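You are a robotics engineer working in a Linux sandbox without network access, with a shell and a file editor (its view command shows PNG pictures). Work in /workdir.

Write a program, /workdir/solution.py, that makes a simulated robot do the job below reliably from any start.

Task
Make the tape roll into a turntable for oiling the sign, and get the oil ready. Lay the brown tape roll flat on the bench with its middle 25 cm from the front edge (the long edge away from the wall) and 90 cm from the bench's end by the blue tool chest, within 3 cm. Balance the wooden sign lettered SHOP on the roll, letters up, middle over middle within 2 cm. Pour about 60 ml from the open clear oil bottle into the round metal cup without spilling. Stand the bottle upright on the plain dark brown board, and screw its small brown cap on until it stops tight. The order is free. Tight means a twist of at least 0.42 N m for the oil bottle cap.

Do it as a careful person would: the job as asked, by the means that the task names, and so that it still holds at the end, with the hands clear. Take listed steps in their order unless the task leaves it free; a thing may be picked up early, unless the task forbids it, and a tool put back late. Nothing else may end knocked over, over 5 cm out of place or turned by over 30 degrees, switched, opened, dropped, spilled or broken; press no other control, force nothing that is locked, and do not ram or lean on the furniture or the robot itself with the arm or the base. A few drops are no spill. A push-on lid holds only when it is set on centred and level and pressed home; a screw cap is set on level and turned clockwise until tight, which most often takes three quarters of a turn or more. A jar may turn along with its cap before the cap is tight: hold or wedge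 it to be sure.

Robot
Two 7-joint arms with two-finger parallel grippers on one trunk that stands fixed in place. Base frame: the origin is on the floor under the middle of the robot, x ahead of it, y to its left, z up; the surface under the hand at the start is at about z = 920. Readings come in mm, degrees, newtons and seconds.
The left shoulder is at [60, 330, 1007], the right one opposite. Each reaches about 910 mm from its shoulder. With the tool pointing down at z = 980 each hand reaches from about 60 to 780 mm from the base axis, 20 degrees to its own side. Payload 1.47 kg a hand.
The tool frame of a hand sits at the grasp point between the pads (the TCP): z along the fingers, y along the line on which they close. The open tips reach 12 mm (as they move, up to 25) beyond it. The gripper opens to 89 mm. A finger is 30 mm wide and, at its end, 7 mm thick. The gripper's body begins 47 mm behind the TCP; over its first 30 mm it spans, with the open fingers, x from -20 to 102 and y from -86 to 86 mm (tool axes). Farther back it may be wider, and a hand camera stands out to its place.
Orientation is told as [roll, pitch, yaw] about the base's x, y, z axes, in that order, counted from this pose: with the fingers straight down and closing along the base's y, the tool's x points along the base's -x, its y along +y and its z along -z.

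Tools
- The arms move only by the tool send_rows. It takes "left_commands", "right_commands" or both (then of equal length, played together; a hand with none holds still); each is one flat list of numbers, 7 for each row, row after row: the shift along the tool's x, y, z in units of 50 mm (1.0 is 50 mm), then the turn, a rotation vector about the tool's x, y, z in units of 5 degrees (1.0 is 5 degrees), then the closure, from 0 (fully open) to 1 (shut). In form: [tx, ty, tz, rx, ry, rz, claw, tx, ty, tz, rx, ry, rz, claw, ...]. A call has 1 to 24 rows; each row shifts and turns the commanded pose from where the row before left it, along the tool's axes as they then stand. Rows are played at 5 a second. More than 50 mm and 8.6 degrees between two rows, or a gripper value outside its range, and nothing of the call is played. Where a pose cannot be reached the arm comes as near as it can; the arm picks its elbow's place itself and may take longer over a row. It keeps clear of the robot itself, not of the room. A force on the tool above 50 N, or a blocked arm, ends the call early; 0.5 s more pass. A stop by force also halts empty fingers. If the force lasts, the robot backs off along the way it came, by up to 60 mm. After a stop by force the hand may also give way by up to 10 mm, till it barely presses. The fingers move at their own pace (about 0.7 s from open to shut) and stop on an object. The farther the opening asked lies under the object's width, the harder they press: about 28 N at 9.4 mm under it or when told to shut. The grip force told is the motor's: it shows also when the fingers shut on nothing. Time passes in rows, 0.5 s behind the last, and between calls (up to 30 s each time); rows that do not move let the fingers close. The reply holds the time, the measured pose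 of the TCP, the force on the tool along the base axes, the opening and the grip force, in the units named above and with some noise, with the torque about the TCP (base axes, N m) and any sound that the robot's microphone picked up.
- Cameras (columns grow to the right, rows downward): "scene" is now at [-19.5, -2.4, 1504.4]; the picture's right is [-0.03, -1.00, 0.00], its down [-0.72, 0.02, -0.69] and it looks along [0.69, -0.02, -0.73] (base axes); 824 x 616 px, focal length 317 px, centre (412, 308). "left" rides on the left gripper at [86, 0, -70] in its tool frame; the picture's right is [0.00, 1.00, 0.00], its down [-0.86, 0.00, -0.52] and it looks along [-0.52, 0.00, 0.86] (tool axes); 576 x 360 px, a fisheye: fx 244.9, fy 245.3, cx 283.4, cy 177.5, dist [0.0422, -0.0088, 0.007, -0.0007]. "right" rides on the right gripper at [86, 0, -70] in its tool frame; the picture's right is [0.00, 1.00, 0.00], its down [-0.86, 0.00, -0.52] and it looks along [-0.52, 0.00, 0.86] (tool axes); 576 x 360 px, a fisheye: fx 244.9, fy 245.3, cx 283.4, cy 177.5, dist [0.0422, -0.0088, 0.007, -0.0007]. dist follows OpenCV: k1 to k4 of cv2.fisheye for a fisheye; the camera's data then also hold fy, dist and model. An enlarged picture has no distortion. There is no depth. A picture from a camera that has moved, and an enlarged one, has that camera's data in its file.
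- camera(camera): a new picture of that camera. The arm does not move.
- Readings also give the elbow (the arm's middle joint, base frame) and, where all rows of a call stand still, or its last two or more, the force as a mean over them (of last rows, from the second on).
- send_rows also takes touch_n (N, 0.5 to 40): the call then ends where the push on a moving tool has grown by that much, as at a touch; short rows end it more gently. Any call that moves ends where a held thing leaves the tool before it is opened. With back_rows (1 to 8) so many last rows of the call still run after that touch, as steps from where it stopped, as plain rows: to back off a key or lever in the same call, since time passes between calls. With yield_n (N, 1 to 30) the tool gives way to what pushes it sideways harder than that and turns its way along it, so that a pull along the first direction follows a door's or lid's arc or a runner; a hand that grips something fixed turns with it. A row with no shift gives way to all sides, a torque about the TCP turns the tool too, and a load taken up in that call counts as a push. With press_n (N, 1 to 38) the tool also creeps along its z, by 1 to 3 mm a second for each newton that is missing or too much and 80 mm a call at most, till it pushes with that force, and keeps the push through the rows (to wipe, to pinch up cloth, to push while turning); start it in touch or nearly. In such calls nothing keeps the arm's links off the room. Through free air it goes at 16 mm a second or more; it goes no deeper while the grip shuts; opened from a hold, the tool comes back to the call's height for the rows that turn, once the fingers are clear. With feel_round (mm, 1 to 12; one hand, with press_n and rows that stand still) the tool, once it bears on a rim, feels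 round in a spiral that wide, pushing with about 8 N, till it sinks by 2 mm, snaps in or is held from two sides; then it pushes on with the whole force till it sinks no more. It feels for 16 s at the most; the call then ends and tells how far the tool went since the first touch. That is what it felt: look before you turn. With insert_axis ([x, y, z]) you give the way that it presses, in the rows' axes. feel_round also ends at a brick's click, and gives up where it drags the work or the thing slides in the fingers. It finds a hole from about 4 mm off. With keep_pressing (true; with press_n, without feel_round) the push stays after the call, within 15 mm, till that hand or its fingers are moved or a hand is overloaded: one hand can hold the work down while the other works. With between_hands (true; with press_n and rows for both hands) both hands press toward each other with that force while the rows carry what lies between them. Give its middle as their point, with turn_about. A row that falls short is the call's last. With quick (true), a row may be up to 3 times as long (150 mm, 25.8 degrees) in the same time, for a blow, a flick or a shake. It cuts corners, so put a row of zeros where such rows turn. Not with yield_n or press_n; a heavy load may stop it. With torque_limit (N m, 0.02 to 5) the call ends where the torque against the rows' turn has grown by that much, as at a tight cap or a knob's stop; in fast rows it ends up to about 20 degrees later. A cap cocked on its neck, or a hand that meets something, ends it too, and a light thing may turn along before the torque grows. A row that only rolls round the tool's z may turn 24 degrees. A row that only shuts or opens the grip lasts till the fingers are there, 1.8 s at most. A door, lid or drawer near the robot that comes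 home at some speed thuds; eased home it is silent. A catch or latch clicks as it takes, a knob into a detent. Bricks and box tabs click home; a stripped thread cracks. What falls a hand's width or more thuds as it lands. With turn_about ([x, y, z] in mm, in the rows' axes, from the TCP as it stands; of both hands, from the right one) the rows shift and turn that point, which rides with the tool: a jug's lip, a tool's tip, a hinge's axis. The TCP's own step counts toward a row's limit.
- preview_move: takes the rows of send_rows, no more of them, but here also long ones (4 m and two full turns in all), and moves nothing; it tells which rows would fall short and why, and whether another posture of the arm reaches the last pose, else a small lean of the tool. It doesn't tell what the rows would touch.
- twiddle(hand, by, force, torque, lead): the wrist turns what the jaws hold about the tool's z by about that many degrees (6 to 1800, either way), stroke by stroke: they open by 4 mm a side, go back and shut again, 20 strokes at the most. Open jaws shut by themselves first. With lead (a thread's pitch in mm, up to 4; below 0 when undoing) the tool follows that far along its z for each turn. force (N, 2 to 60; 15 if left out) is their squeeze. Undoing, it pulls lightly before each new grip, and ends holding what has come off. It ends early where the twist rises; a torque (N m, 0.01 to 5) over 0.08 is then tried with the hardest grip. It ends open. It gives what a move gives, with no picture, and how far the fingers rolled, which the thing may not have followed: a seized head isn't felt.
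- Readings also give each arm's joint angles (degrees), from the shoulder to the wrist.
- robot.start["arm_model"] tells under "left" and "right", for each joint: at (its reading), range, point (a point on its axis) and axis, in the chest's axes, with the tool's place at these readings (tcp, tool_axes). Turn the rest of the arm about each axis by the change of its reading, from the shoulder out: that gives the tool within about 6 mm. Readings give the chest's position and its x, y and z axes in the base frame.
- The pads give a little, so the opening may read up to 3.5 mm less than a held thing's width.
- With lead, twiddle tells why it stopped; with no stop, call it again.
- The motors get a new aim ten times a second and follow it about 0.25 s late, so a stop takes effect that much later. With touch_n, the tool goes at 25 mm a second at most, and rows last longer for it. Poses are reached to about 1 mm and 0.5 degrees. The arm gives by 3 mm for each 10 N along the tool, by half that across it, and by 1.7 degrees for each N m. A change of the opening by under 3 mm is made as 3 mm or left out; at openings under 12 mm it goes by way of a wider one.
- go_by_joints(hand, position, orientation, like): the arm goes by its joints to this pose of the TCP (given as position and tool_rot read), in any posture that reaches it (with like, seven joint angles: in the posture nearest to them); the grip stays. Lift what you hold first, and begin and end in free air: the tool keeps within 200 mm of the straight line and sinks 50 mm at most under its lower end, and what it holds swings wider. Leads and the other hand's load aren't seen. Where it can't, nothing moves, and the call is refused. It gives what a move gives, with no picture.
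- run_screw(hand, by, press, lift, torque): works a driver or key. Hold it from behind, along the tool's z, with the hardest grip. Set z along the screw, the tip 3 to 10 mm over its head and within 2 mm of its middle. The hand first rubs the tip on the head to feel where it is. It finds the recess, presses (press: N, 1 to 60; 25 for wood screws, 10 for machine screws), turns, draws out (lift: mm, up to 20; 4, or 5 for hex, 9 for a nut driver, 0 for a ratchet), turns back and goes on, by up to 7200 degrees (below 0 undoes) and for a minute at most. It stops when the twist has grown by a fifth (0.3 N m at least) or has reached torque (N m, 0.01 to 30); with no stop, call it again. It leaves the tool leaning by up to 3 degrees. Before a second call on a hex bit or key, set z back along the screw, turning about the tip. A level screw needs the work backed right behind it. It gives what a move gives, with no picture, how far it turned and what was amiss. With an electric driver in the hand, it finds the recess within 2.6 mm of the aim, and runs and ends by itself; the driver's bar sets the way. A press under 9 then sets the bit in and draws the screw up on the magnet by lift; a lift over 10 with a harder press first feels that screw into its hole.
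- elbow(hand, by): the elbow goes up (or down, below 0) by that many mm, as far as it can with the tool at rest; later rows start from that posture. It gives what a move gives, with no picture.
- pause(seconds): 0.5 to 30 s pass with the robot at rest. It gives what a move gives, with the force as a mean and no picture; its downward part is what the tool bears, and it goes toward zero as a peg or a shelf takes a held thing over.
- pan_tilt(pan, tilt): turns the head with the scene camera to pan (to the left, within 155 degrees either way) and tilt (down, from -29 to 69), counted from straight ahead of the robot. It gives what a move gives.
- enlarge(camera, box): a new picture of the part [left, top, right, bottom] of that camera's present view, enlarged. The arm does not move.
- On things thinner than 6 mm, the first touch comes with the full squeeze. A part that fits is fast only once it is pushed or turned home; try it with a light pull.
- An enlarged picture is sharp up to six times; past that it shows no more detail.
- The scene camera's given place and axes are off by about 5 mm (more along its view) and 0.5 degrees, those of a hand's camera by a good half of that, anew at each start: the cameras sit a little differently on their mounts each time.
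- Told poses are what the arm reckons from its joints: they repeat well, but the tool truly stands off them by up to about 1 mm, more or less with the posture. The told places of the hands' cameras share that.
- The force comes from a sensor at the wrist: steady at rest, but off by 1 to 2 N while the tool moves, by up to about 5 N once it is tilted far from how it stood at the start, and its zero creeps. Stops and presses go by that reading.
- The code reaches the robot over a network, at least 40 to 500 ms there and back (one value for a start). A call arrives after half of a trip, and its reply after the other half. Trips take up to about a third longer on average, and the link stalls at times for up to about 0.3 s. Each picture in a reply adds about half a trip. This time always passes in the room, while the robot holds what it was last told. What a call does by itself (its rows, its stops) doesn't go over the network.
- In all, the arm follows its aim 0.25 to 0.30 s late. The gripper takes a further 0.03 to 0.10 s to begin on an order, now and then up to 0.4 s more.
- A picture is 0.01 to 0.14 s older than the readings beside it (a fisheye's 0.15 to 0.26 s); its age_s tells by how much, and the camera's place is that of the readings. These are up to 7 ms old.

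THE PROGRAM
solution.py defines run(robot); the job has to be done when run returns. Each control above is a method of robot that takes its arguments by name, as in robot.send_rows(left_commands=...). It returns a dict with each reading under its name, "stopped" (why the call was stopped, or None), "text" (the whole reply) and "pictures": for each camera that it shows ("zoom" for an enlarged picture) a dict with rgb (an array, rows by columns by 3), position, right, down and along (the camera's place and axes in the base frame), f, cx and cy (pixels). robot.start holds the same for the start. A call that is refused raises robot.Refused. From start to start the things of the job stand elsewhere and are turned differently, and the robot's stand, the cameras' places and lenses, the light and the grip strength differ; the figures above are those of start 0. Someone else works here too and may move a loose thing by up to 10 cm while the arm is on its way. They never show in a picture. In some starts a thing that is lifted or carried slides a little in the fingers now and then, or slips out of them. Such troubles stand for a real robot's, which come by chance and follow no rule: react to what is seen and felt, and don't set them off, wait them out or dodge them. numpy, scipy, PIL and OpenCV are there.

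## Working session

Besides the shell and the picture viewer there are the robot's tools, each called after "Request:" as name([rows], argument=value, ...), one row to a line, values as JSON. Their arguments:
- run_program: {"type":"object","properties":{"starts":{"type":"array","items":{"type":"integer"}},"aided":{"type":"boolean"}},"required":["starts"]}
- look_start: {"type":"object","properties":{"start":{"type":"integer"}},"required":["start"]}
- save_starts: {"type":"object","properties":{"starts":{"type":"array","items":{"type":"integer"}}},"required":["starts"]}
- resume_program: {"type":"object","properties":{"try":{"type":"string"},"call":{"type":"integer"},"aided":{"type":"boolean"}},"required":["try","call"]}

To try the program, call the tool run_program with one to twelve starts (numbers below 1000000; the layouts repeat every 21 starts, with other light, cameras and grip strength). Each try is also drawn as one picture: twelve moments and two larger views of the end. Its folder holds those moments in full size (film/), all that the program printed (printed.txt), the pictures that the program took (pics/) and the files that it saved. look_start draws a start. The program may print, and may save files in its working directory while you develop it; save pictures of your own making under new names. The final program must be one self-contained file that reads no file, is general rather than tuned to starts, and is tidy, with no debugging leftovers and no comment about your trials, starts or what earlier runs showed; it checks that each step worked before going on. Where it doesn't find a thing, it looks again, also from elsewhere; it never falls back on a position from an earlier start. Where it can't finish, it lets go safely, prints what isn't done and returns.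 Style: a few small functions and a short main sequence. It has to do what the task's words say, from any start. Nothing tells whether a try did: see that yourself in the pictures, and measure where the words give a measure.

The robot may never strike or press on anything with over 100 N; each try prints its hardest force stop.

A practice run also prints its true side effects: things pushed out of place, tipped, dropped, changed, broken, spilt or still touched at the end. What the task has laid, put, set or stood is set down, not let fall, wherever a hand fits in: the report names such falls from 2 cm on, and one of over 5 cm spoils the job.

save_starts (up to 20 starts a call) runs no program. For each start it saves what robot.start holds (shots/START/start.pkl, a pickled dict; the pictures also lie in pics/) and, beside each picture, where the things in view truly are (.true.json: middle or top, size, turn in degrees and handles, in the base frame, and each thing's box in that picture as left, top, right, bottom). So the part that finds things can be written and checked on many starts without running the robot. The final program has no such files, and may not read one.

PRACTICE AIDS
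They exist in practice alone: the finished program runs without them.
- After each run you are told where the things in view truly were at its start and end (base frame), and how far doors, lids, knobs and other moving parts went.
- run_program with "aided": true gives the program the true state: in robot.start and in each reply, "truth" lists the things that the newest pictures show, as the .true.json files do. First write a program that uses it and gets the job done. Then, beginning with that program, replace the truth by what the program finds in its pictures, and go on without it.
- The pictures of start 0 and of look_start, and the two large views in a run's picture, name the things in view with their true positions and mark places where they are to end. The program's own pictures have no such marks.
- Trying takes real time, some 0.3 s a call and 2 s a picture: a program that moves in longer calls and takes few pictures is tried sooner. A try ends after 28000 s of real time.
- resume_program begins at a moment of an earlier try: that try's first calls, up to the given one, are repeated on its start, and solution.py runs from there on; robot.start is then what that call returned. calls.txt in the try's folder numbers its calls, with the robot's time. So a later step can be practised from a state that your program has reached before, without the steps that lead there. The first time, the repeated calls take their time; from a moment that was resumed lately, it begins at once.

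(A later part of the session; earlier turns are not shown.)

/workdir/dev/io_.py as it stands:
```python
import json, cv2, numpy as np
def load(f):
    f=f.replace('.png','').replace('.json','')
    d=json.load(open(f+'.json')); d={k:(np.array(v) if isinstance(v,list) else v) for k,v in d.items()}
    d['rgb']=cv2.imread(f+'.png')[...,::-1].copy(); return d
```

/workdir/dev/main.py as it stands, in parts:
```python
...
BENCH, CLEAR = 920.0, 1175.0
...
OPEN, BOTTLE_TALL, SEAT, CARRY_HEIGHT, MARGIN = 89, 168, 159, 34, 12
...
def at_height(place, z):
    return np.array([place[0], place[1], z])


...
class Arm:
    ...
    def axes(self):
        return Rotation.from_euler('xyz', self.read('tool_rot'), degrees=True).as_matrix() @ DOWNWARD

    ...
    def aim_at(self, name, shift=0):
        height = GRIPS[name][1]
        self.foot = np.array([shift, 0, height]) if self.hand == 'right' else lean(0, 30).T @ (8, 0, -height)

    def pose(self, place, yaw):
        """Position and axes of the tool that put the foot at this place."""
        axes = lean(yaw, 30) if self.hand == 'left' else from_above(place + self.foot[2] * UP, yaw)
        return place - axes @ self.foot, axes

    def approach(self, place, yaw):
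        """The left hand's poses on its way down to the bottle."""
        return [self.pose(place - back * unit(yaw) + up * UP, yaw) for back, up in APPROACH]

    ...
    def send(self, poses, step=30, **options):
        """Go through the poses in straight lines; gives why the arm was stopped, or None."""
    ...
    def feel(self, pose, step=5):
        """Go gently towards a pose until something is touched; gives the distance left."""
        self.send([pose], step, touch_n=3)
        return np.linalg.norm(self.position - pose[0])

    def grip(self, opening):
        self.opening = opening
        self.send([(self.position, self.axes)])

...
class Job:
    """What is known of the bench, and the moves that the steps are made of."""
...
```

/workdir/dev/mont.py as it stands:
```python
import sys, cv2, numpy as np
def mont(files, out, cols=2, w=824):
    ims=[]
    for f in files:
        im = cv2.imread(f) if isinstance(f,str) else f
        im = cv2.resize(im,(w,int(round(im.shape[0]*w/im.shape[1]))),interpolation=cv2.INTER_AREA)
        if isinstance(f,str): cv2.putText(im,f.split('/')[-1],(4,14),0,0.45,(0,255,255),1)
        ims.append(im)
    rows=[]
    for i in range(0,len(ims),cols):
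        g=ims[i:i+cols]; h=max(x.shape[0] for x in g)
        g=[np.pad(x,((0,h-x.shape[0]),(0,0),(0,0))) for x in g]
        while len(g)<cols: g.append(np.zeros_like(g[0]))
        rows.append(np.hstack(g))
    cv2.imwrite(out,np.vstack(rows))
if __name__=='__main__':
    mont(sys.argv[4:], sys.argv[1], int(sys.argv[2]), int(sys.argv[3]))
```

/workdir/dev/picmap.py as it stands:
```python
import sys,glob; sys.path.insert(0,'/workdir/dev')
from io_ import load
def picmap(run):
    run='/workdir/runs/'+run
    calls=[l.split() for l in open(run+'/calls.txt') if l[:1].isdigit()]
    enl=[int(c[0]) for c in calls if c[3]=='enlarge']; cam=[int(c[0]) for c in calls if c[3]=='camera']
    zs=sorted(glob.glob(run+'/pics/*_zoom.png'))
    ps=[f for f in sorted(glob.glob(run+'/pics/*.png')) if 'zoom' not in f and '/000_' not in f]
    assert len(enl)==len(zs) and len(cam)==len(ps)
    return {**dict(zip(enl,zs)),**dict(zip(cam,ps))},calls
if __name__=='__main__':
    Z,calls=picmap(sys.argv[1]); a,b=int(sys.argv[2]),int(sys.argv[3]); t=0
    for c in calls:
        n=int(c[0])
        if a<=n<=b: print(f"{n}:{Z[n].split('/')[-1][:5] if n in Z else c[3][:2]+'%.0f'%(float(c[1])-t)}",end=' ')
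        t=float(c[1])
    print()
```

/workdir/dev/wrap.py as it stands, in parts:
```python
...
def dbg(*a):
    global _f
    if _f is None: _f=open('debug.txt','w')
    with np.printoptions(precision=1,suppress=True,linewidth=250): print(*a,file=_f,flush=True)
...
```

Request:
run_program(starts=[96,97,98,99,100,101,102,105,106,107,108,109])

```text
start 96: the program ran to its end; ended at 389 s after 254 calls; force stops 0; side effects: none; picture: runs/043_start96/film.png
truly, at the start (base frame, mm): tape roll middle [421.0, -229.0, 937.0], turned -177.0 degrees; bench wing top top [770.0, 130.0, 920.0], turned -90.0 degrees; engraved shop sign middle [686.0, -299.0, 929.0], turned -90.0 degrees; finishing oil bottle middle [358.0, 49.0, 1004.0], turned 115.0 degrees; oil cup middle [536.0, 3.0, 950.0], turned 173.0 degrees; walnut blank middle [677.0, -54.0, 929.0], turned 88.0 degrees; oil bottle cap middle [400.0, -60.0, 928.0], turned -90.0 degrees
truly, at the end (base frame, mm): tape roll middle [533.0, -140.0, 937.0], turned -176.0 degrees; bench wing top top [770.0, 130.0, 920.0], turned -90.0 degrees; engraved shop sign middle [536.0, -140.0, 964.0], turned -40.0 degrees; finishing oil bottle middle [678.0, -56.0, 1022.0], turned 173.0 degrees; oil cup middle [536.0, 3.0, 950.0], turned 173.0 degrees; walnut blank middle [677.0, -54.0, 929.0], turned 88.0 degrees; rubber stamp middle [600.0, 475.0, 959.0], turned -78.0 degrees; job card middle [610.0, 620.0, 920.0], turned -97.0 degrees; sponge middle [625.0, 365.0, 936.0]; bench brush middle [735.0, 390.0, 959.0], turned -88.0 degrees
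measure_bench done 
find_things done 
true_hand_camera done 
pour_oil done 59 ml
screw_cap_on done 
stand_on_board done 
lay_tape done 
balance_sign done 
The job is done.

start 97: the program ran to its end; ended at 449 s after 286 calls; force stops 0; side effects: none; picture: runs/043_start97/film.png
truly, at the start (base frame, mm): tape roll middle [506.0, -307.0, 937.0], turned 95.0 degrees; bench wing top top [820.0, 130.0, 920.0], turned -90.0 degrees; engraved shop sign middle [692.0, -372.0, 929.0], turned -90.0 degrees; finishing oil bottle middle [573.0, -19.0, 1004.0], turned -164.0 degrees; oil cup middle [480.0, 390.0, 950.0], turned -129.0 degrees; walnut blank middle [753.0, -25.0, 929.0], turned 88.0 degrees; oil bottle cap middle [450.0, -60.0, 928.0], turned -90.0 degrees
truly, at the end (base frame, mm): tape roll middle [583.0, -136.0, 937.0], turned 94.0 degrees; bench wing top top [820.0, 130.0, 920.0], turned -90.0 degrees; engraved shop sign middle [582.0, -134.0, 964.0], turned -90.0 degrees; finishing oil bottle middle [750.0, -26.0, 1022.0], turned -147.0 degrees; oil cup middle [480.0, 390.0, 950.0], turned -129.0 degrees; walnut blank middle [753.0, -25.0, 929.0], turned 88.0 degrees; rubber stamp middle [650.0, 475.0, 959.0], turned -78.0 degrees; job card middle [660.0, 620.0, 920.0], turned -97.0 degrees; sponge middle [675.0, 365.0, 936.0]
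measure_bench done 
find_things done 
true_hand_camera done 
pour_oil done 60 ml
screw_cap_on done 
stand_on_board done 
lay_tape done 
balance_sign done 
The job is done.

start 98: the program ran to its end; ended at 461 s after 309 calls; force stops 0; side effects: none; picture: runs/043_start98/film.png
truly, at the start (base frame, mm): tape roll middle [468.0, -228.0, 937.0], turned 174.0 degrees; bench wing top top [820.0, 130.0, 920.0], turned -90.0 degrees; engraved shop sign middle [657.0, -399.0, 929.0], turned -90.0 degrees; finishing oil bottle middle [369.0, 167.0, 1004.0], turned 100.0 degrees; oil cup middle [534.0, 220.0, 950.0], turned -53.0 degrees; walnut blank middle [690.0, 29.0, 929.0], turned -119.0 degrees; oil bottle cap middle [450.0, -60.0, 928.0], turned -90.0 degrees; sanding block middle [685.0, 255.0, 935.0], turned -18.0 degrees
truly, at the end (base frame, mm): tape roll middle [583.0, -133.0, 937.0], turned 169.0 degrees; bench wing top top [820.0, 130.0, 920.0], turned -90.0 degrees; engraved shop sign middle [582.0, -134.0, 964.0], turned -70.0 degrees; finishing oil bottle middle [690.0, 23.0, 1022.0], turned 145.0 degrees; oil cup middle [534.0, 220.0, 950.0], turned -53.0 degrees; walnut blank middle [690.0, 29.0, 929.0], turned -119.0 degrees; rubber stamp middle [650.0, 475.0, 959.0], turned -78.0 degrees; job card middle [660.0, 620.0, 920.0], turned -97.0 degrees; sponge middle [675.0, 365.0, 936.0]
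measure_bench done 
find_things done 
true_hand_camera done 
pour_oil done 59 ml
screw_cap_on done 
stand_on_board done 
lay_tape: the right arm was stopped: stopped in row 4 (right hand): the held thing left the tool; the commanded pose is now the measured one
lay_tape done 
balance_sign: the right arm was stopped: stopped in row 5 (right hand): the held thing left the tool; the commanded pose is now the measured one
balance_sign done 
The job is done.

start 99: the program ran to its end; ended at 386 s after 263 calls; force stops 0; side effects: none; picture: runs/043_start99/film.png
truly, at the start (base frame, mm): tape roll middle [457.0, -306.0, 937.0], turned 176.0 degrees; bench wing top top [770.0, 80.0, 920.0], turned -90.0 degrees; engraved shop sign middle [673.0, -298.0, 929.0], turned -90.0 degrees; finishing oil bottle middle [490.0, 27.0, 1004.0], turned -153.0 degrees; oil cup middle [492.0, 358.0, 950.0], turned -66.0 degrees; walnut blank middle [677.0, 84.0, 929.0], turned 1.0 degrees; oil bottle cap middle [400.0, -110.0, 928.0], turned -90.0 degrees; sanding block middle [635.0, 205.0, 935.0], turned -18.0 degrees; sponge middle [625.0, 315.0, 936.0]
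truly, at the end (base frame, mm): tape roll middle [537.0, -193.0, 937.0], turned 176.0 degrees; bench wing top top [770.0, 80.0, 920.0], turned -90.0 degrees; engraved shop sign middle [535.0, -191.0, 964.0], turned -90.0 degrees; finishing oil bottle middle [675.0, 82.0, 1022.0], turned -126.0 degrees; oil cup middle [492.0, 358.0, 950.0], turned -66.0 degrees; walnut blank middle [677.0, 84.0, 929.0], turned 1.0 degrees; rubber stamp middle [600.0, 425.0, 959.0], turned -78.0 degrees; job card middle [610.0, 570.0, 920.0], turned -97.0 degrees; sponge middle [625.0, 315.0, 936.0]
measure_bench done 
find_things done 
true_hand_camera done 
pour_oil done 62 ml
screw_cap_on done 
stand_on_board done 
lay_tape done 
balance_sign done 
The job is done.

start 100: the program ran to its end; ended at 487 s after 273 calls; force stops 0; side effects: none; picture: runs/043_start100/film.png
truly, at the start (base frame, mm): tape roll middle [370.0, -124.0, 937.0], turned -93.0 degrees; bench wing top top [720.0, 180.0, 920.0], turned -90.0 degrees; engraved shop sign middle [637.0, -71.0, 929.0], turned -90.0 degrees; finishing oil bottle middle [527.0, 44.0, 1004.0], turned -167.0 degrees; oil cup middle [324.0, 76.0, 950.0], turned 94.0 degrees; walnut blank middle [597.0, 164.0, 929.0], turned -171.0 degrees; oil bottle cap middle [350.0, -10.0, 928.0], turned -90.0 degrees; sanding block middle [585.0, 305.0, 935.0], turned -18.0 degrees; sponge middle [575.0, 415.0, 936.0]
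truly, at the end (base frame, mm): tape roll middle [485.0, -91.0, 937.0], turned -93.0 degrees; bench wing top top [720.0, 180.0, 920.0], turned -90.0 degrees; engraved shop sign middle [486.0, -90.0, 964.0], turned -90.0 degrees; finishing oil bottle middle [598.0, 160.0, 1022.0], turned 171.0 degrees; oil cup middle [324.0, 76.0, 950.0], turned 94.0 degrees; walnut blank middle [597.0, 164.0, 929.0], turned -171.0 degrees; rubber stamp middle [550.0, 525.0, 959.0], turned -78.0 degrees; sponge middle [575.0, 415.0, 936.0]; job card middle [560.0, 670.0, 920.0], turned -97.0 degrees; bench brush middle [685.0, 440.0, 959.0], turned -88.0 degrees; sanding block middle [585.0, 305.0, 935.0], turned -18.0 degrees; oil bottle cap middle [598.0, 160.0, 1102.0], turned -150.0 degrees; ink pad middle [735.0, 665.0, 928.0], turned -90.0 degrees
measure_bench done 
find_things done 
true_hand_camera done 
pour_oil done 60 ml
screw_cap_on done 
stand_on_board done 
lay_tape done 
balance_sign: the fingers came down on something at the sign
balance_sign done 
The job is done.

start 101: the program ran to its end; ended at 385 s after 266 calls; force stops 0; side effects: none; picture: runs/043_start101/film.png
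truly, at the start (base frame, mm): tape roll middle [451.0, -207.0, 937.0], turned -88.0 degrees; bench wing top top [770.0, 130.0, 920.0], turned -90.0 degrees; engraved shop sign middle [624.0, -183.0, 929.0], turned -90.0 degrees; finishing oil bottle middle [528.0, -7.0, 1004.0], turned -102.0 degrees; oil cup middle [428.0, 327.0, 950.0], turned 144.0 degrees; walnut blank middle [576.0, 125.0, 929.0], turned -174.0 degrees; oil bottle cap middle [400.0, -60.0, 928.0], turned -90.0 degrees
truly, at the end (base frame, mm): tape roll middle [529.0, -129.0, 937.0], turned -128.0 degrees; bench wing top top [770.0, 130.0, 920.0], turned -90.0 degrees; engraved shop sign middle [529.0, -130.0, 964.0], turned -90.0 degrees; finishing oil bottle middle [576.0, 124.0, 1022.0], turned -88.0 degrees; oil cup middle [428.0, 327.0, 950.0], turned 144.0 degrees; walnut blank middle [576.0, 125.0, 929.0], turned -174.0 degrees; rubber stamp middle [600.0, 475.0, 959.0], turned -78.0 degrees; job card middle [610.0, 620.0, 920.0], turned -97.0 degrees; sponge middle [625.0, 365.0, 936.0]; bench brush middle [735.0, 390.0, 959.0], turned -88.0 degrees; oil bottle cap middle [576.0, 124.0, 1102.0], turned -122.0 degrees
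measure_bench done 
find_things done 
true_hand_camera done 
pour_oil done 62 ml
screw_cap_on done 
stand_on_board done 
lay_tape done 
balance_sign done 
The job is done.

start 102: the program ran to its end; ended at 414 s after 265 calls; force stops 0; side effects: none; picture: runs/043_start102/film.png
truly, at the start (base frame, mm): tape roll middle [375.0, -434.0, 937.0], turned -179.0 degrees; bench wing top top [770.0, 80.0, 920.0], turned -90.0 degrees; engraved shop sign middle [564.0, -390.0, 929.0], turned -90.0 degrees; finishing oil bottle middle [383.0, 116.0, 1004.0], turned 7.0 degrees; oil cup middle [419.0, 342.0, 950.0], turned 101.0 degrees; walnut blank middle [617.0, -21.0, 929.0], turned -138.0 degrees; oil bottle cap middle [400.0, -110.0, 928.0], turned -90.0 degrees
truly, at the end (base frame, mm): tape roll middle [538.0, -188.0, 937.0], turned -179.0 degrees; bench wing top top [770.0, 80.0, 920.0], turned -90.0 degrees; engraved shop sign middle [536.0, -185.0, 964.0], turned -70.0 degrees; finishing oil bottle middle [617.0, -22.0, 1022.0], turned 43.0 degrees; oil cup middle [419.0, 342.0, 950.0], turned 101.0 degrees; walnut blank middle [617.0, -21.0, 929.0], turned -138.0 degrees; rubber stamp middle [600.0, 425.0, 959.0], turned -78.0 degrees; job card middle [610.0, 570.0, 920.0], turned -97.0 degrees; sponge middle [625.0, 315.0, 936.0]
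measure_bench done 
find_things done 
true_hand_camera done 
pour_oil done 62 ml
screw_cap_on done 
stand_on_board done 
lay_tape done 
balance_sign done 
The job is done.

start 105: the program ran to its end; ended at 451 s after 290 calls; force stops 0; side effects: none; picture: runs/043_start105/film.png
truly, at the start (base frame, mm): tape roll middle [371.0, -196.0, 937.0], turned 95.0 degrees; bench wing top top [820.0, 130.0, 920.0], turned -90.0 degrees; engraved shop sign middle [751.0, -344.0, 929.0], turned -90.0 degrees; finishing oil bottle middle [692.0, -133.0, 1004.0], turned 15.0 degrees; oil cup middle [482.0, 329.0, 950.0], turned 3.0 degrees; walnut blank middle [675.0, 54.0, 929.0], turned 4.0 degrees; oil bottle cap middle [450.0, -60.0, 928.0], turned -90.0 degrees; sanding block middle [685.0, 255.0, 935.0], turned -18.0 degrees
truly, at the end (base frame, mm): tape roll middle [588.0, -141.0, 937.0], turned 95.0 degrees; bench wing top top [820.0, 130.0, 920.0], turned -90.0 degrees; engraved shop sign middle [589.0, -139.0, 964.0], turned -90.0 degrees; finishing oil bottle middle [676.0, 48.0, 1022.0], turned 19.0 degrees; oil cup middle [482.0, 329.0, 950.0], turned 3.0 degrees; walnut blank middle [675.0, 54.0, 929.0], turned 4.0 degrees; rubber stamp middle [650.0, 475.0, 959.0], turned -78.0 degrees; job card middle [660.0, 620.0, 920.0], turned -97.0 degrees; sponge middle [675.0, 365.0, 936.0]
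measure_bench done 
find_things done 
true_hand_camera done 
pour_oil done 60 ml
screw_cap_on done 
stand_on_board done 
lay_tape done 
balance_sign: the fingers came down on something at the sign
balance_sign done 
The job is done.

start 106: the program ran to its end; ended at 522 s after 333 calls; force stops 0; side effects: none; picture: runs/043_start106/film.png
truly, at the start (base frame, mm): tape roll middle [380.0, -229.0, 937.0], turned 2.0 degrees; bench wing top top [770.0, 180.0, 920.0], turned -90.0 degrees; engraved shop sign middle [596.0, -304.0, 929.0], turned -90.0 degrees; finishing oil bottle middle [412.0, -115.0, 1004.0], turned 153.0 degrees; oil cup middle [470.0, 414.0, 950.0], turned 22.0 degrees; walnut blank middle [599.0, 80.0, 929.0], turned -68.0 degrees; oil bottle cap middle [400.0, -10.0, 928.0], turned -90.0 degrees; sanding block middle [635.0, 305.0, 935.0], turned -18.0 degrees
truly, at the end (base frame, mm): tape roll middle [533.0, -94.0, 937.0], turned 4.0 degrees; bench wing top top [770.0, 180.0, 920.0], turned -90.0 degrees; engraved shop sign middle [533.0, -93.0, 964.0], turned -70.0 degrees; finishing oil bottle middle [598.0, 80.0, 1022.0], turned -162.0 degrees; oil cup middle [470.0, 414.0, 950.0], turned 22.0 degrees; walnut blank middle [599.0, 80.0, 929.0], turned -68.0 degrees; rubber stamp middle [600.0, 525.0, 959.0], turned -78.0 degrees; sponge middle [625.0, 415.0, 936.0]; job card middle [610.0, 670.0, 920.0], turned -97.0 degrees; bench brush middle [735.0, 440.0, 959.0], turned -88.0 degrees; sanding block middle [635.0, 305.0, 935.0], turned -18.0 degrees
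measure_bench done 
find_things done 
true_hand_camera done 
pour_oil done 63 ml
screw_cap_on done 
stand_on_board: the capped bottle slipped out
stand_on_board done 
lay_tape: the right arm was stopped: stopped in row 1 (right hand): the held thing left the tool; the commanded pose is now the measured one
lay_tape done 
balance_sign done 
The job is done.

start 107: the program ran to its end; ended at 400 s after 275 calls; force stops 0; side effects: none; picture: runs/043_start107/film.png
truly, at the start (base frame, mm): tape roll middle [517.0, -258.0, 937.0], turned 96.0 degrees; bench wing top top [770.0, 180.0, 920.0], turned -90.0 degrees; engraved shop sign middle [630.0, -367.0, 929.0], turned -90.0 degrees; finishing oil bottle middle [318.0, 9.0, 1004.0], turned 89.0 degrees; oil cup middle [393.0, 227.0, 950.0], turned -173.0 degrees; walnut blank middle [552.0, 69.0, 929.0], turned 87.0 degrees; oil bottle cap middle [400.0, -10.0, 928.0], turned -90.0 degrees; sanding block middle [635.0, 305.0, 935.0], turned -18.0 degrees
truly, at the end (base frame, mm): tape roll middle [531.0, -84.0, 937.0], turned 96.0 degrees; bench wing top top [770.0, 180.0, 920.0], turned -90.0 degrees; engraved shop sign middle [529.0, -84.0, 964.0], turned -20.0 degrees; finishing oil bottle middle [551.0, 74.0, 1022.0], turned 129.0 degrees; oil cup middle [393.0, 227.0, 950.0], turned -173.0 degrees; walnut blank middle [552.0, 69.0, 929.0], turned 87.0 degrees; rubber stamp middle [600.0, 525.0, 959.0], turned -78.0 degrees; sponge middle [625.0, 415.0, 936.0]; job card middle [610.0, 670.0, 920.0], turned -97.0 degrees; bench brush middle [735.0, 440.0, 959.0], turned -88.0 degrees; sanding block middle [635.0, 305.0, 935.0], turned -18.0 degrees
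measure_bench done 
find_things done 
true_hand_camera done 
pour_oil done 59 ml
screw_cap_on done 
stand_on_board done 
lay_tape done 
balance_sign done 
The job is done.

start 108: the program ran to its end; ended at 839 s after 414 calls; force stops 0; side effects: oil bottle tipped; spilled 55 ml or g; something was spilt; picture: runs/043_start108/film.png
truly, at the start (base frame, mm): tape roll middle [439.0, -153.0, 937.0], turned 90.0 degrees; bench wing top top [820.0, 130.0, 920.0], turned -90.0 degrees; engraved shop sign middle [735.0, -363.0, 929.0], turned -90.0 degrees; finishing oil bottle middle [455.0, 38.0, 1004.0], turned -30.0 degrees; oil cup middle [527.0, 365.0, 950.0], turned 7.0 degrees; walnut blank middle [670.0, 115.0, 929.0], turned -84.0 degrees; oil bottle cap middle [450.0, -60.0, 928.0], turned -90.0 degrees
truly, at the end (base frame, mm): tape roll middle [585.0, -142.0, 937.0], turned 90.0 degrees; bench wing top top [820.0, 130.0, 920.0], turned -90.0 degrees; engraved shop sign middle [583.0, -141.0, 964.0], turned -90.0 degrees; finishing oil bottle middle [470.0, 337.0, 1005.0], turned -28.0 degrees; oil cup middle [500.0, 339.0, 950.0], turned 7.0 degrees; walnut blank middle [670.0, 115.0, 929.0], turned -84.0 degrees; oil bottle cap middle [419.0, 333.0, 1066.0], turned -141.0 degrees; rubber stamp middle [650.0, 475.0, 959.0], turned -78.0 degrees; job card middle [660.0, 620.0, 920.0], turned -97.0 degrees; sponge middle [675.0, 365.0, 936.0]
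measure_bench done 
find_things done 
true_hand_camera done 
pour_oil done 61 ml
screw_cap_on done 
stand_on_board: the capped bottle slid in the fingers
stand_on_board: the fingers did not close on the capped bottle
stand_on_board: the fingers did not close on the capped bottle
stand_on_board: the fingers did not close on the capped bottle
stand_on_board: the fingers did not close on the capped bottle
stand_on_board: the fingers did not close on the capped bottle
lay_tape done 
balance_sign done 
Not done: stand on board

start 109: the program ran to its end; ended at 379 s after 238 calls; force stops 0; side effects: none; picture: runs/043_start109/film.png
truly, at the start (base frame, mm): tape roll middle [363.0, -207.0, 937.0], turned -96.0 degrees; bench wing top top [720.0, 130.0, 920.0], turned -90.0 degrees; engraved shop sign middle [579.0, -316.0, 929.0], turned -90.0 degrees; finishing oil bottle middle [301.0, 66.0, 1004.0], turned -18.0 degrees; oil cup middle [430.0, 237.0, 950.0], turned -133.0 degrees; walnut blank middle [593.0, -8.0, 929.0], turned -175.0 degrees; oil bottle cap middle [350.0, -60.0, 928.0], turned -90.0 degrees; sanding block middle [585.0, 255.0, 935.0], turned -18.0 degrees; sponge middle [575.0, 365.0, 936.0]
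truly, at the end (base frame, mm): tape roll middle [485.0, -148.0, 937.0], turned -95.0 degrees; bench wing top top [720.0, 130.0, 920.0], turned -90.0 degrees; engraved shop sign middle [485.0, -147.0, 964.0], turned -60.0 degrees; finishing oil bottle middle [593.0, -15.0, 1022.0], turned 41.0 degrees; oil cup middle [430.0, 237.0, 950.0], turned -133.0 degrees; walnut blank middle [593.0, -8.0, 929.0], turned -175.0 degrees; rubber stamp middle [550.0, 475.0, 959.0], turned -78.0 degrees; job card middle [560.0, 620.0, 920.0], turned -97.0 degrees; sponge middle [575.0, 365.0, 936.0]; bench brush middle [685.0, 390.0, 959.0], turned -88.0 degrees; sanding block middle [585.0, 255.0, 935.0], turned -18.0 degrees; ink pad middle [735.0, 615.0, 928.0], turned -90.0 degrees
measure_bench done 
find_things done 
true_hand_camera done 
pour_oil done 58 ml
screw_cap_on done 
stand_on_board done 
lay_tape done 
balance_sign done 
The job is done.
```

```bash
cd /workdir/dev; python picmap.py 043_start108 185 300
```

```text
185:se1 186:se2 187:go3 188:216_z 189:se2 190:218_l 191:se1 192:pa2 193:se1 194:se1 195:se3 196:se1 197:go2 198:227_z 199:228_z 200:229_z 201:230_z 202:231_z 203:232_z 204:233_z 205:go9 206:236_r 207:go4 208:238_r 209:go2 210:go3 211:241_l 212:go4 213:243_l 214:go4 215:246_z 216:go5 217:se6 218:se3 219:251_z 220:se6 221:253_z 222:se5 223:255_z 224:se4 225:se1 226:pa2 227:se3 228:se2 229:go2 230:263_z 231:264_z 232:265_z 233:266_z 234:267_z 235:268_z 236:269_z 237:go9 238:272_r 239:go4 240:274_r 241:go3 242:go3 243:277_l 244:go4 245:279_l 246:go4 247:281_z 248:go5 249:se6 250:se2 251:286_z 252:se6 253:288_z 254:se5 255:291_z 256:se4 257:se2 258:pa2 259:se3 260:se2 261:go2 262:298_z 263:299_z 264:300_z 265:301_z 266:302_z 267:303_z 268:304_z 269:go8 270:307_r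 271:go4 272:309_r 273:go3 274:go3 275:312_l 276:go4 277:314_l 278:go4 279:316_z 280:go6 281:se6 282:se3 283:321_z 284:se6 285:323_z 286:se5 287:325_z 288:se4 289:se2 290:pa2 291:se3 292:se2 293:go2 294:333_z 295:334_z 296:335_z 297:336_z 298:337_z 299:338_z 300:339_z 
```

View /workdir/runs/043_start108/film.png

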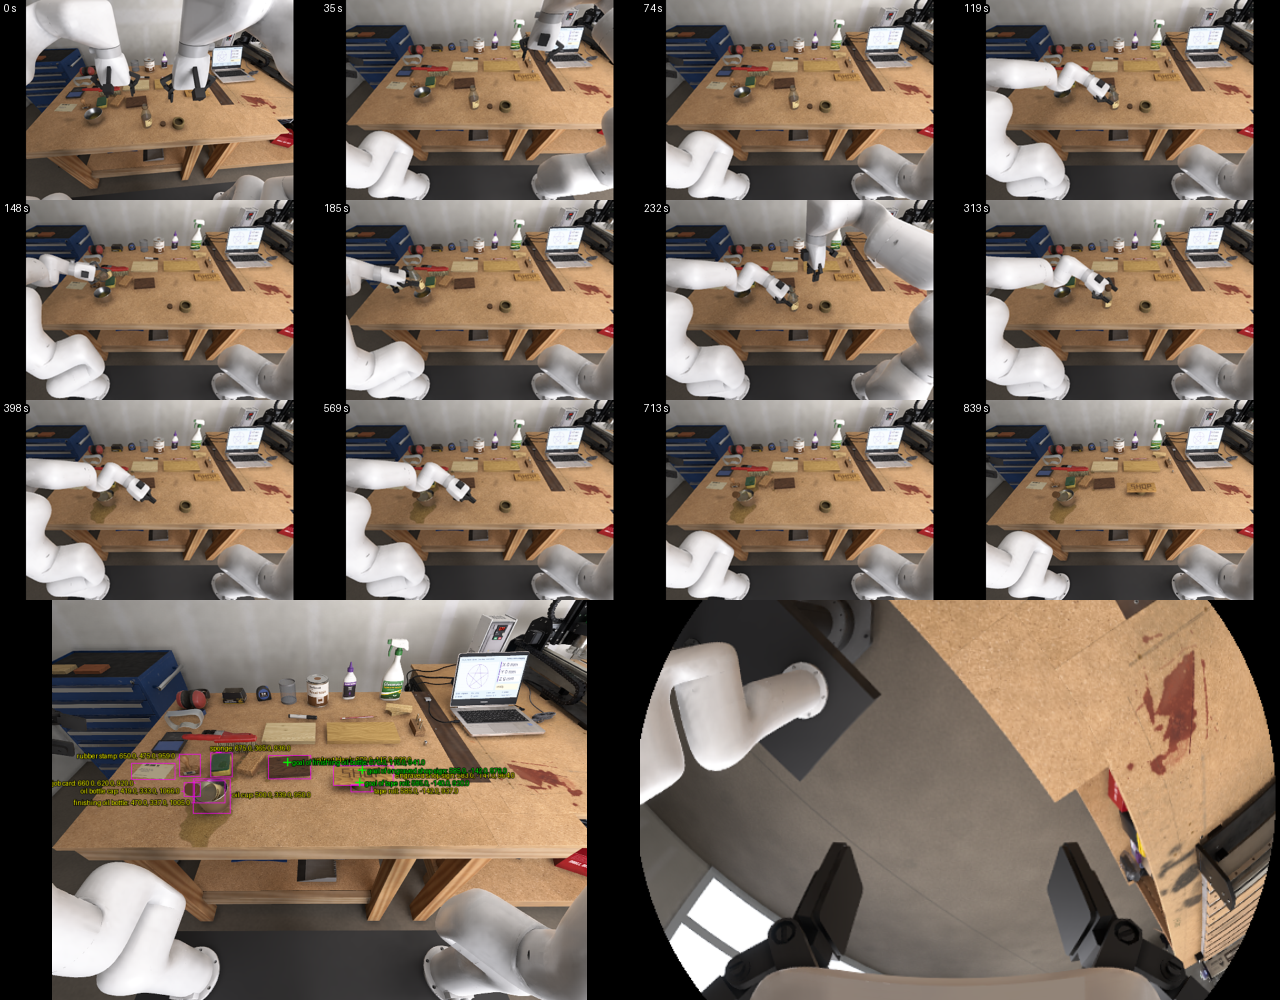

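```bash
cd /workdir/dev; python picmap.py 043_start108 128 198; cd ../runs/043_start108/pics; ls *_left.png | tr '\n' ' '; python /workdir/dev/mont.py /tmp/m.png 3 540 $(ls *_left.png | awk -F_ '$1>150 && $1<=218' | tail -3) 216_zoom.png 227_zoom.png 228_zoom.png; cd /workdir/dev; cat main.py wrap.py > ../solution.py; cat >> ../solution.py <<'E'

def _run(robot):
    global JOB
    job=JOB=Job(robot); arm=job.left
    dbg(robot.start['text'])
    arm.opening=0; arm.aim_at('bottle')
    def look():
        robot.camera(camera='left'); robot.enlarge(camera='scene',box=[250,200,500,390])
    arm.reply=robot.pause(seconds=1); look()
    arm.feel(arm.pose(at_height(arm.place, BENCH - 30), arm.yaw)); look()
    arm.grip(OPEN); look()
    robot.pause(seconds=1); look()
E
```

```text
128:se2 129:150_l 130:se2 131:152_l 132:se2 133:155_l 134:se2 135:157_l 136:se2 137:159_l 138:se1 139:se3 140:se1 141:se1 142:se2 143:166_l 144:se1 145:go4 146:se2 147:170_r 148:se2 149:go4 150:se1 151:175_r 152:se2 153:se2 154:go5 155:se2 156:181_r 157:se2 158:se1 159:se2 160:185_r 161:se1 162:se4 163:se2 164:se1 165:se1 166:se1 167:se1 168:se1 169:se1 170:se1 171:se1 172:se1 173:se1 174:se1 175:se3 176:se1 177:se1 178:se2 179:se3 180:se1 181:se1 182:tw26 183:se1 184:se2 185:se1 186:se2 187:go3 188:216_z 189:se2 190:218_l 191:se1 192:pa2 193:se1 194:se1 195:se3 196:se1 197:go2 198:227_z 
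000_left.png 006_left.png 021_left.png 024_left.png 055_left.png 058_left.png 060_left.png 063_left.png 065_left.png 067_left.png 069_left.png 072_left.png 074_left.png 144_left.png 146_left.png 148_left.png 150_left.png 152_left.png 155_left.png 157_left.png 159_left.png 166_left.png 218_left.png 241_left.png 243_left.png 277_left.png 279_left.png 312_left.png 314_left.png 347_left.png 349_left.png 381_left.png 383_left.png 
```

View /tmp/m.png

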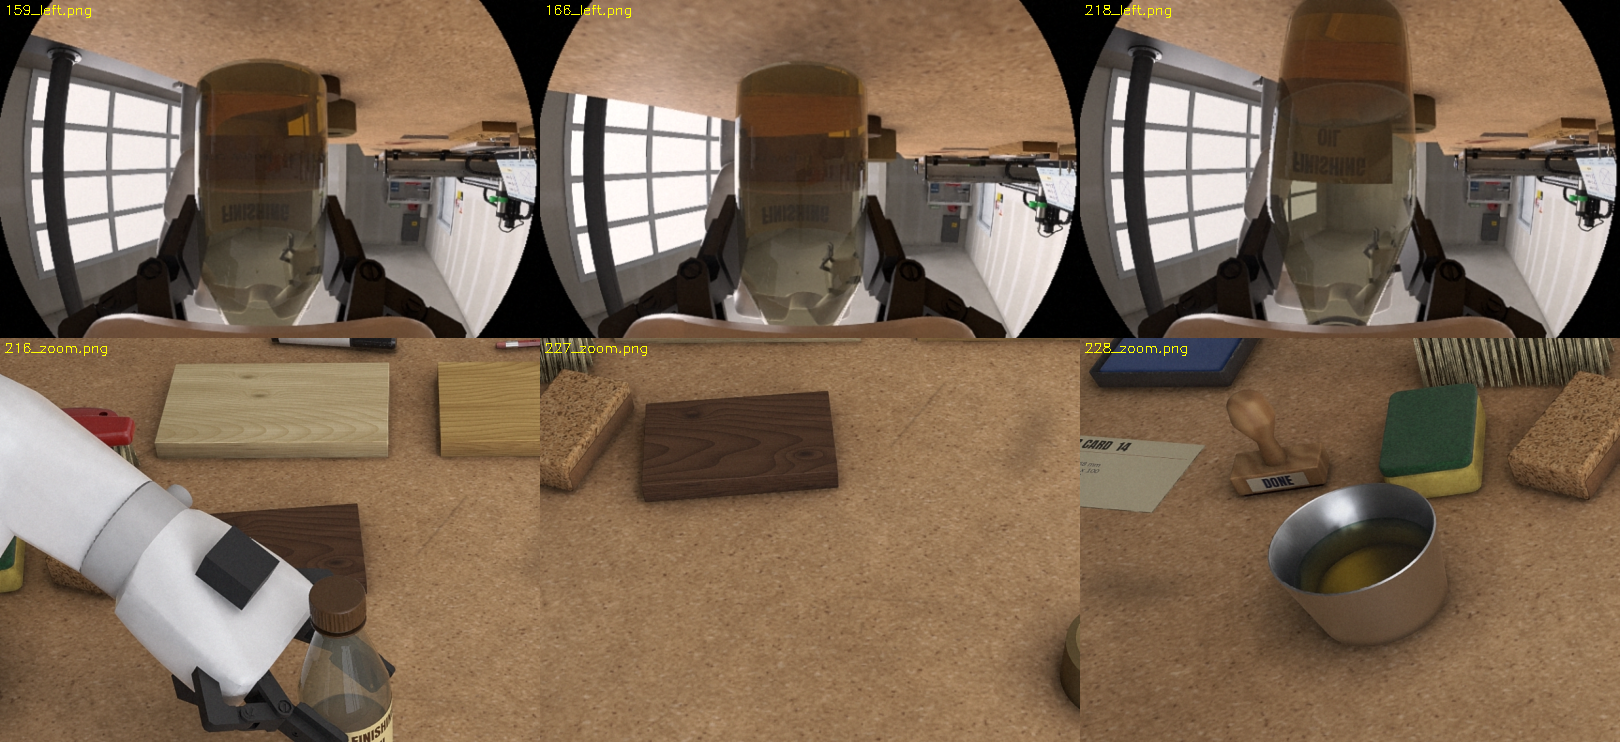

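```bash
cd /workdir/dev; cat main.py wrap.py > ../solution.py; cat >> ../solution.py <<'E'

def _run(robot):
    global JOB
    job=JOB=Job(robot); arm=job.left
    dbg(robot.start['text'])
    arm.aim_at('bottle')
    def look():
        robot.camera(camera='left'); robot.enlarge(camera='scene',box=[250,200,500,390])
    look()
    place=at_height(arm.place,BENCH); arm.foot=arm.axes.T@(place-arm.position)
    for pose in arm.approach(place,arm.yaw)[-2::-1]:
        arm.send([pose]); look()
E
```

```text
(no output)
```

Request:
resume_program(try="043_start108", call=194, aided=true)

```text
start 108: the program ran to its end; ended at 320 s after 11 calls; force stops 0; side effects: oil bottle/cap is still touched; picture: runs/044_start108/film.png
truly, at the start (base frame, mm): tape roll middle [439.0, -153.0, 937.0], turned 90.0 degrees; bench wing top top [820.0, 130.0, 920.0], turned -90.0 degrees; engraved shop sign middle [735.0, -363.0, 929.0], turned -90.0 degrees; finishing oil bottle middle [455.0, 38.0, 1004.0], turned -30.0 degrees; oil cup middle [527.0, 365.0, 950.0], turned 7.0 degrees; walnut blank middle [670.0, 115.0, 929.0], turned -84.0 degrees; oil bottle cap middle [450.0, -60.0, 928.0], turned -90.0 degrees
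truly, at the end (base frame, mm): tape roll middle [439.0, -153.0, 937.0], turned 90.0 degrees; bench wing top top [820.0, 130.0, 920.0], turned -90.0 degrees; engraved shop sign middle [735.0, -363.0, 929.0], turned -90.0 degrees; finishing oil bottle middle [493.0, 152.0, 1221.0], turned -29.0 degrees; oil cup middle [527.0, 365.0, 950.0], turned 7.0 degrees; walnut blank middle [670.0, 115.0, 929.0], turned -84.0 degrees; oil bottle cap middle [489.0, 143.0, 1300.0], turned -155.0 degrees; sanding block middle [685.0, 255.0, 935.0], turned -18.0 degrees; sponge middle [675.0, 365.0, 936.0]
```

```bash
cd /workdir/runs/044_start108; cut -c1-200 debug.txt; ls pics | grep png | tail -9 | tr '\n' ' '; cd pics; python /workdir/dev/mont.py /tmp/m.png 4 420 $(ls *_left.png | tail -4) $(ls *_zoom.png | tail -4)
```

```text
time: 313.1
left_position: [443.7, 47.7, 1038.8]
left_tool_rot: [0.0, -60.3, -115.5]
left_ft_force: [-3.9, -1.1, 0.2]
left_mean force: [-3.78, -1.01, 0.44]
left_torque: [0.13, -0.3, 0.38]
left_finger_gap: 88.4
left_grip_force: 0.0
left_joint angles: [-7.2, 5.6, 19.0, 113.7, 56.0, 85.9, 58.7]
left_elbow: [140.0, 323.0, 1294.0]
right_position: [300.4, -559.7, 1230.5]
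right_tool_rot: [0.1, 0.0, -130.1]
right_ft_force: [0.6, 0.2, 0.3]
right_mean force: [0.48, 0.19, 0.35]
right_torque: [-0.03, 0.1, 0.0]
right_finger_gap: 88.8
right_grip_force: 0.1
right_joint angles: [-42.3, -19.4, -1.0, 92.0, -0.4, 107.3, -93.2]
right_elbow: [24.0, -299.2, 1301.1]
left joints allow a turn about the tool's z of: [230.0, -110.0]
chest position: [0.0, -0.1, 1007.1]
chest axes: [[1.0, 0.0, 0.0], [0.0, 1.0, 0.0], [0.0, 0.0, 1.0]]
head pan, tilt: [0.0, 48.1]
      T finishing oil bottle [467.0, 99.0, 1017.0] -29.0 14
      T oil bottle cap [459.0, 81.0, 1094.0] -156.0 14
    3 send l 314.6 [451.6 66.4 1050.4] [0.4 -59.7 -115.9] [-3.8 -1.1 -1.4] 88.4 [ -8   6  18 112  54  89  59] e 1294 
      T finishing oil bottle [466.0, 94.0, 1017.0] -29.0 11
      T oil bottle cap [459.0, 81.0, 1096.0] -155.0 11
      T finishing oil bottle [461.0, 85.0, 1018.0] -29.0 3
      T oil bottle cap [460.0, 82.0, 1098.0] -155.0 3
      T finishing oil bottle [483.0, 129.0, 1058.0] -29.0 4
      T oil bottle cap [481.0, 124.0, 1138.0] -155.0 4
    6 send l 316.5 [473.5 108.5 1090.7] [-0.6 -60.0 -115.1] [-3.9 -0.9 -1.4] 88.4 [-12   8  15 103  52  98  62] e 1290 
      T finishing oil bottle [485.0, 132.0, 1058.0] -29.0 7
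      T finishing oil bottle [488.0, 139.0, 1057.0] -29.0 13
      T oil bottle cap [481.0, 123.0, 1135.0] -156.0 13
      T finishing oil bottle [496.0, 157.0, 1220.0] -29.0 11
      T oil bottle cap [489.0, 143.0, 1298.0] -155.0 12
    9 send l 318.9 [481.6 128.9 1253.8] [0.1 -60.1 -115.4] [-3.7 -0.7 -1.8] 88.4 [-14  11  14  75  56 114  81] e 1285 
      T finishing oil bottle [491.0, 149.0, 1221.0] -29.0 4
      T oil bottle cap [489.0, 143.0, 1301.0] -155.0 4
225_left.png 226_zoom.png 228_left.png 229_zoom.png 231_left.png 232_zoom.png 234_left.png 235_zoom.png 
```

View /tmp/m.png

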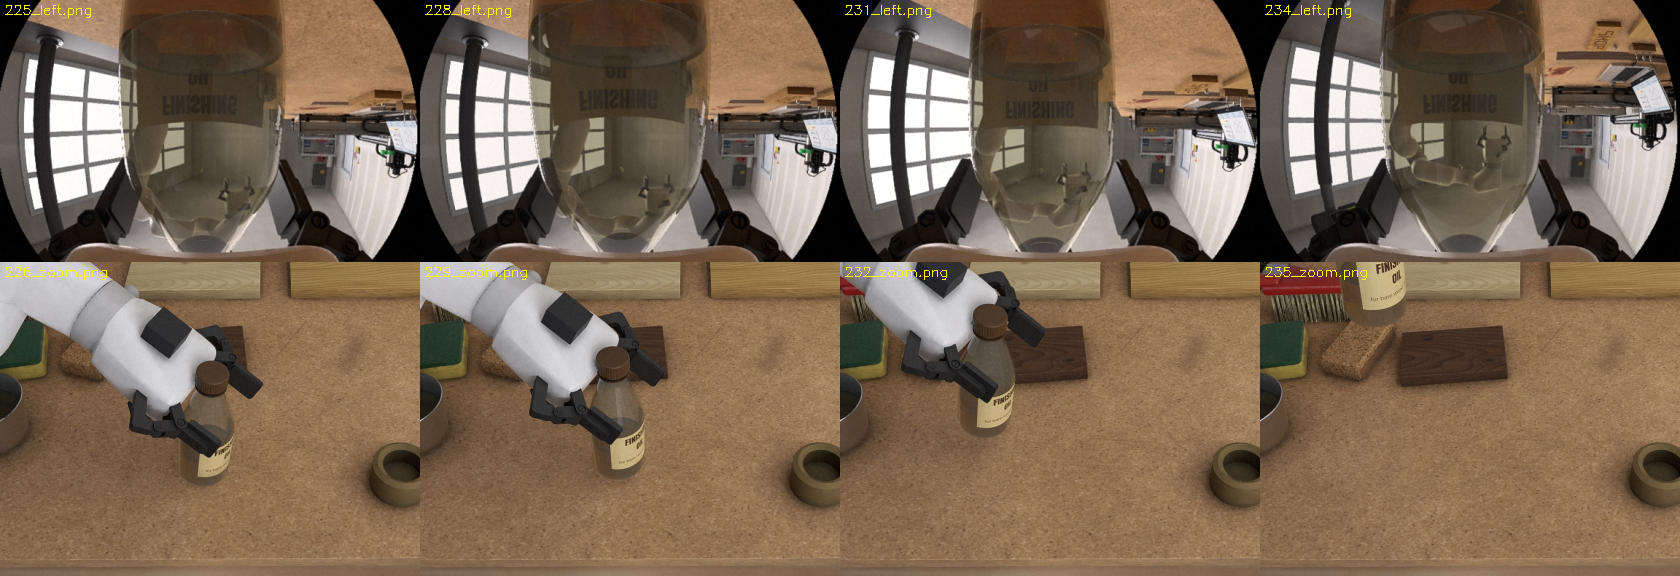

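```bash
cd /workdir/dev; cat main.py wrap.py > ../solution.py; cat >> ../solution.py <<'E'

def _run(robot):
    global JOB
    job=JOB=Job(robot); arm=job.left
    dbg(robot.start['text'][:330])
    arm.aim_at('bottle'); arm.opening=0
    def look():
        robot.camera(camera='left'); robot.enlarge(camera='scene',box=[300,230,460,350])
    look(); dbg([ (k,v['centre'],v['tilt']) for k,v in LOG.truth.items() if 'bottle' in k])
    arm.feel(arm.pose(at_height(arm.place, BENCH - 30), arm.yaw)); look()
    arm.grip(OPEN); look()
    place=at_height(arm.place,BENCH)
    arm.feel(arm.pose(place,arm.yaw)); look()
    for pose in arm.approach(place,arm.yaw)[-2::-1]:
        arm.send([pose]); look()
E
```

```text
(no output)
```

Request:
resume_program(try="043_start108", call=192, aided=true)

```text
start 108: the program ran to its end; ended at 323 s after 20 calls; force stops 0; side effects: none; picture: runs/045_start108/film.png
truly, at the start (base frame, mm): tape roll middle [439.0, -153.0, 937.0], turned 90.0 degrees; bench wing top top [820.0, 130.0, 920.0], turned -90.0 degrees; engraved shop sign middle [735.0, -363.0, 929.0], turned -90.0 degrees; finishing oil bottle middle [455.0, 38.0, 1004.0], turned -30.0 degrees; oil cup middle [527.0, 365.0, 950.0], turned 7.0 degrees; walnut blank middle [670.0, 115.0, 929.0], turned -84.0 degrees; oil bottle cap middle [450.0, -60.0, 928.0], turned -90.0 degrees
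truly, at the end (base frame, mm): tape roll middle [439.0, -153.0, 937.0], turned 90.0 degrees; bench wing top top [820.0, 130.0, 920.0], turned -90.0 degrees; engraved shop sign middle [735.0, -363.0, 929.0], turned -90.0 degrees; finishing oil bottle middle [464.0, 88.0, 1004.0], turned -29.0 degrees; oil cup middle [527.0, 365.0, 950.0], turned 7.0 degrees; walnut blank middle [670.0, 115.0, 929.0], turned -84.0 degrees; oil bottle cap middle [464.0, 88.0, 1083.0], turned -155.0 degrees; sanding block middle [685.0, 255.0, 935.0], turned -18.0 degrees; sponge middle [675.0, 365.0, 936.0]; bench brush middle [785.0, 390.0, 959.0], turned -88.0 degrees
```

```bash
cd /workdir/runs/045_start108; cut -c1-260 debug.txt; cd pics; python /workdir/dev/mont.py /tmp/m.png 5 340 $(ls *_left.png | tail -7 | head -5) $(ls *_zoom.png | tail -7| head -5)
```

```text
time: 310.6
left_position: [443.5, 47.5, 1038.8]
left_tool_rot: [0.0, -60.3, -115.6]
left_ft_force: [-4.3, -2.2, 3.1]
left_mean force: [-4.36, -2.05, 3.07]
left_torque: [0.07, -0.28, 0.38]
left_finger_gap: 46.4
left_grip_force: 25.6
left_joint angles: [-7.2, 5.6, 19.0, 113.7, 56.0, 85.9, 58.7]
left_elbow: [140.0, 323.0, 1294.0]

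[('finishing oil bottle', [457.0, 75.0, 1007.0], 10), ('oil bottle cap', [451.0, 62.0, 1085.0], 10)]
    3 send l 312.3 [443.6 47.5 1038.8] [0.0 -60.3 -115.6] [-4.0 -1.8 1.0] 46.4 [ -7   6  19 114  56  86  59] e 1294 ["stopped in row 2 (left hand): the force on the tool changed by as much as was asked; the commanded pose now lies on the row's line, as far alo
    6 send l 314.2 [443.7 47.7 1038.8] [0.0 -60.3 -115.5] [-3.9 -0.9 0.5] 88.4 [ -7   6  19 114  56  86  59] e 1294 
      T finishing oil bottle [458.0, 71.0, 1007.0] -29.0 12
      T oil bottle cap [453.0, 56.0, 1085.0] -156.0 12
    9 send l 316.6 [443.3 48.3 1023.2] [0.0 -60.0 -115.6] [-4.0 -1.4 0.3] 88.4 [ -7   6  19 115  56  84  57] e 1292 ["stopped in row 6 (left hand): the force on the tool changed by as much as was asked; the commanded pose now lies on the row's line, as far alo
      T finishing oil bottle [462.0, 82.0, 1005.0] -29.0 4
      T oil bottle cap [461.0, 76.0, 1085.0] -155.0 4
    12 send l 318.0 [454.2 67.6 1011.8] [0.4 -59.9 -115.9] [-3.3 0.0 4.7] 88.4 [ -8   8  18 114  54  85  55] e 1289 
      T finishing oil bottle [464.0, 88.0, 1004.0] -29.0 0
      T oil bottle cap [464.0, 88.0, 1083.0] -155.0 0
    15 send l 319.7 [471.9 107.1 1048.1] [0.0 -60.0 -115.5] [-3.7 -1.2 0.4] 88.4 [-11   9  15 108  52  93  57] e 1289 
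    18 send l 322.2 [481.8 128.4 1213.3] [0.0 -59.9 -115.5] [-3.9 -1.0 0.1] 88.4 [-13   9  14  83  54 111  75] e 1287 
```

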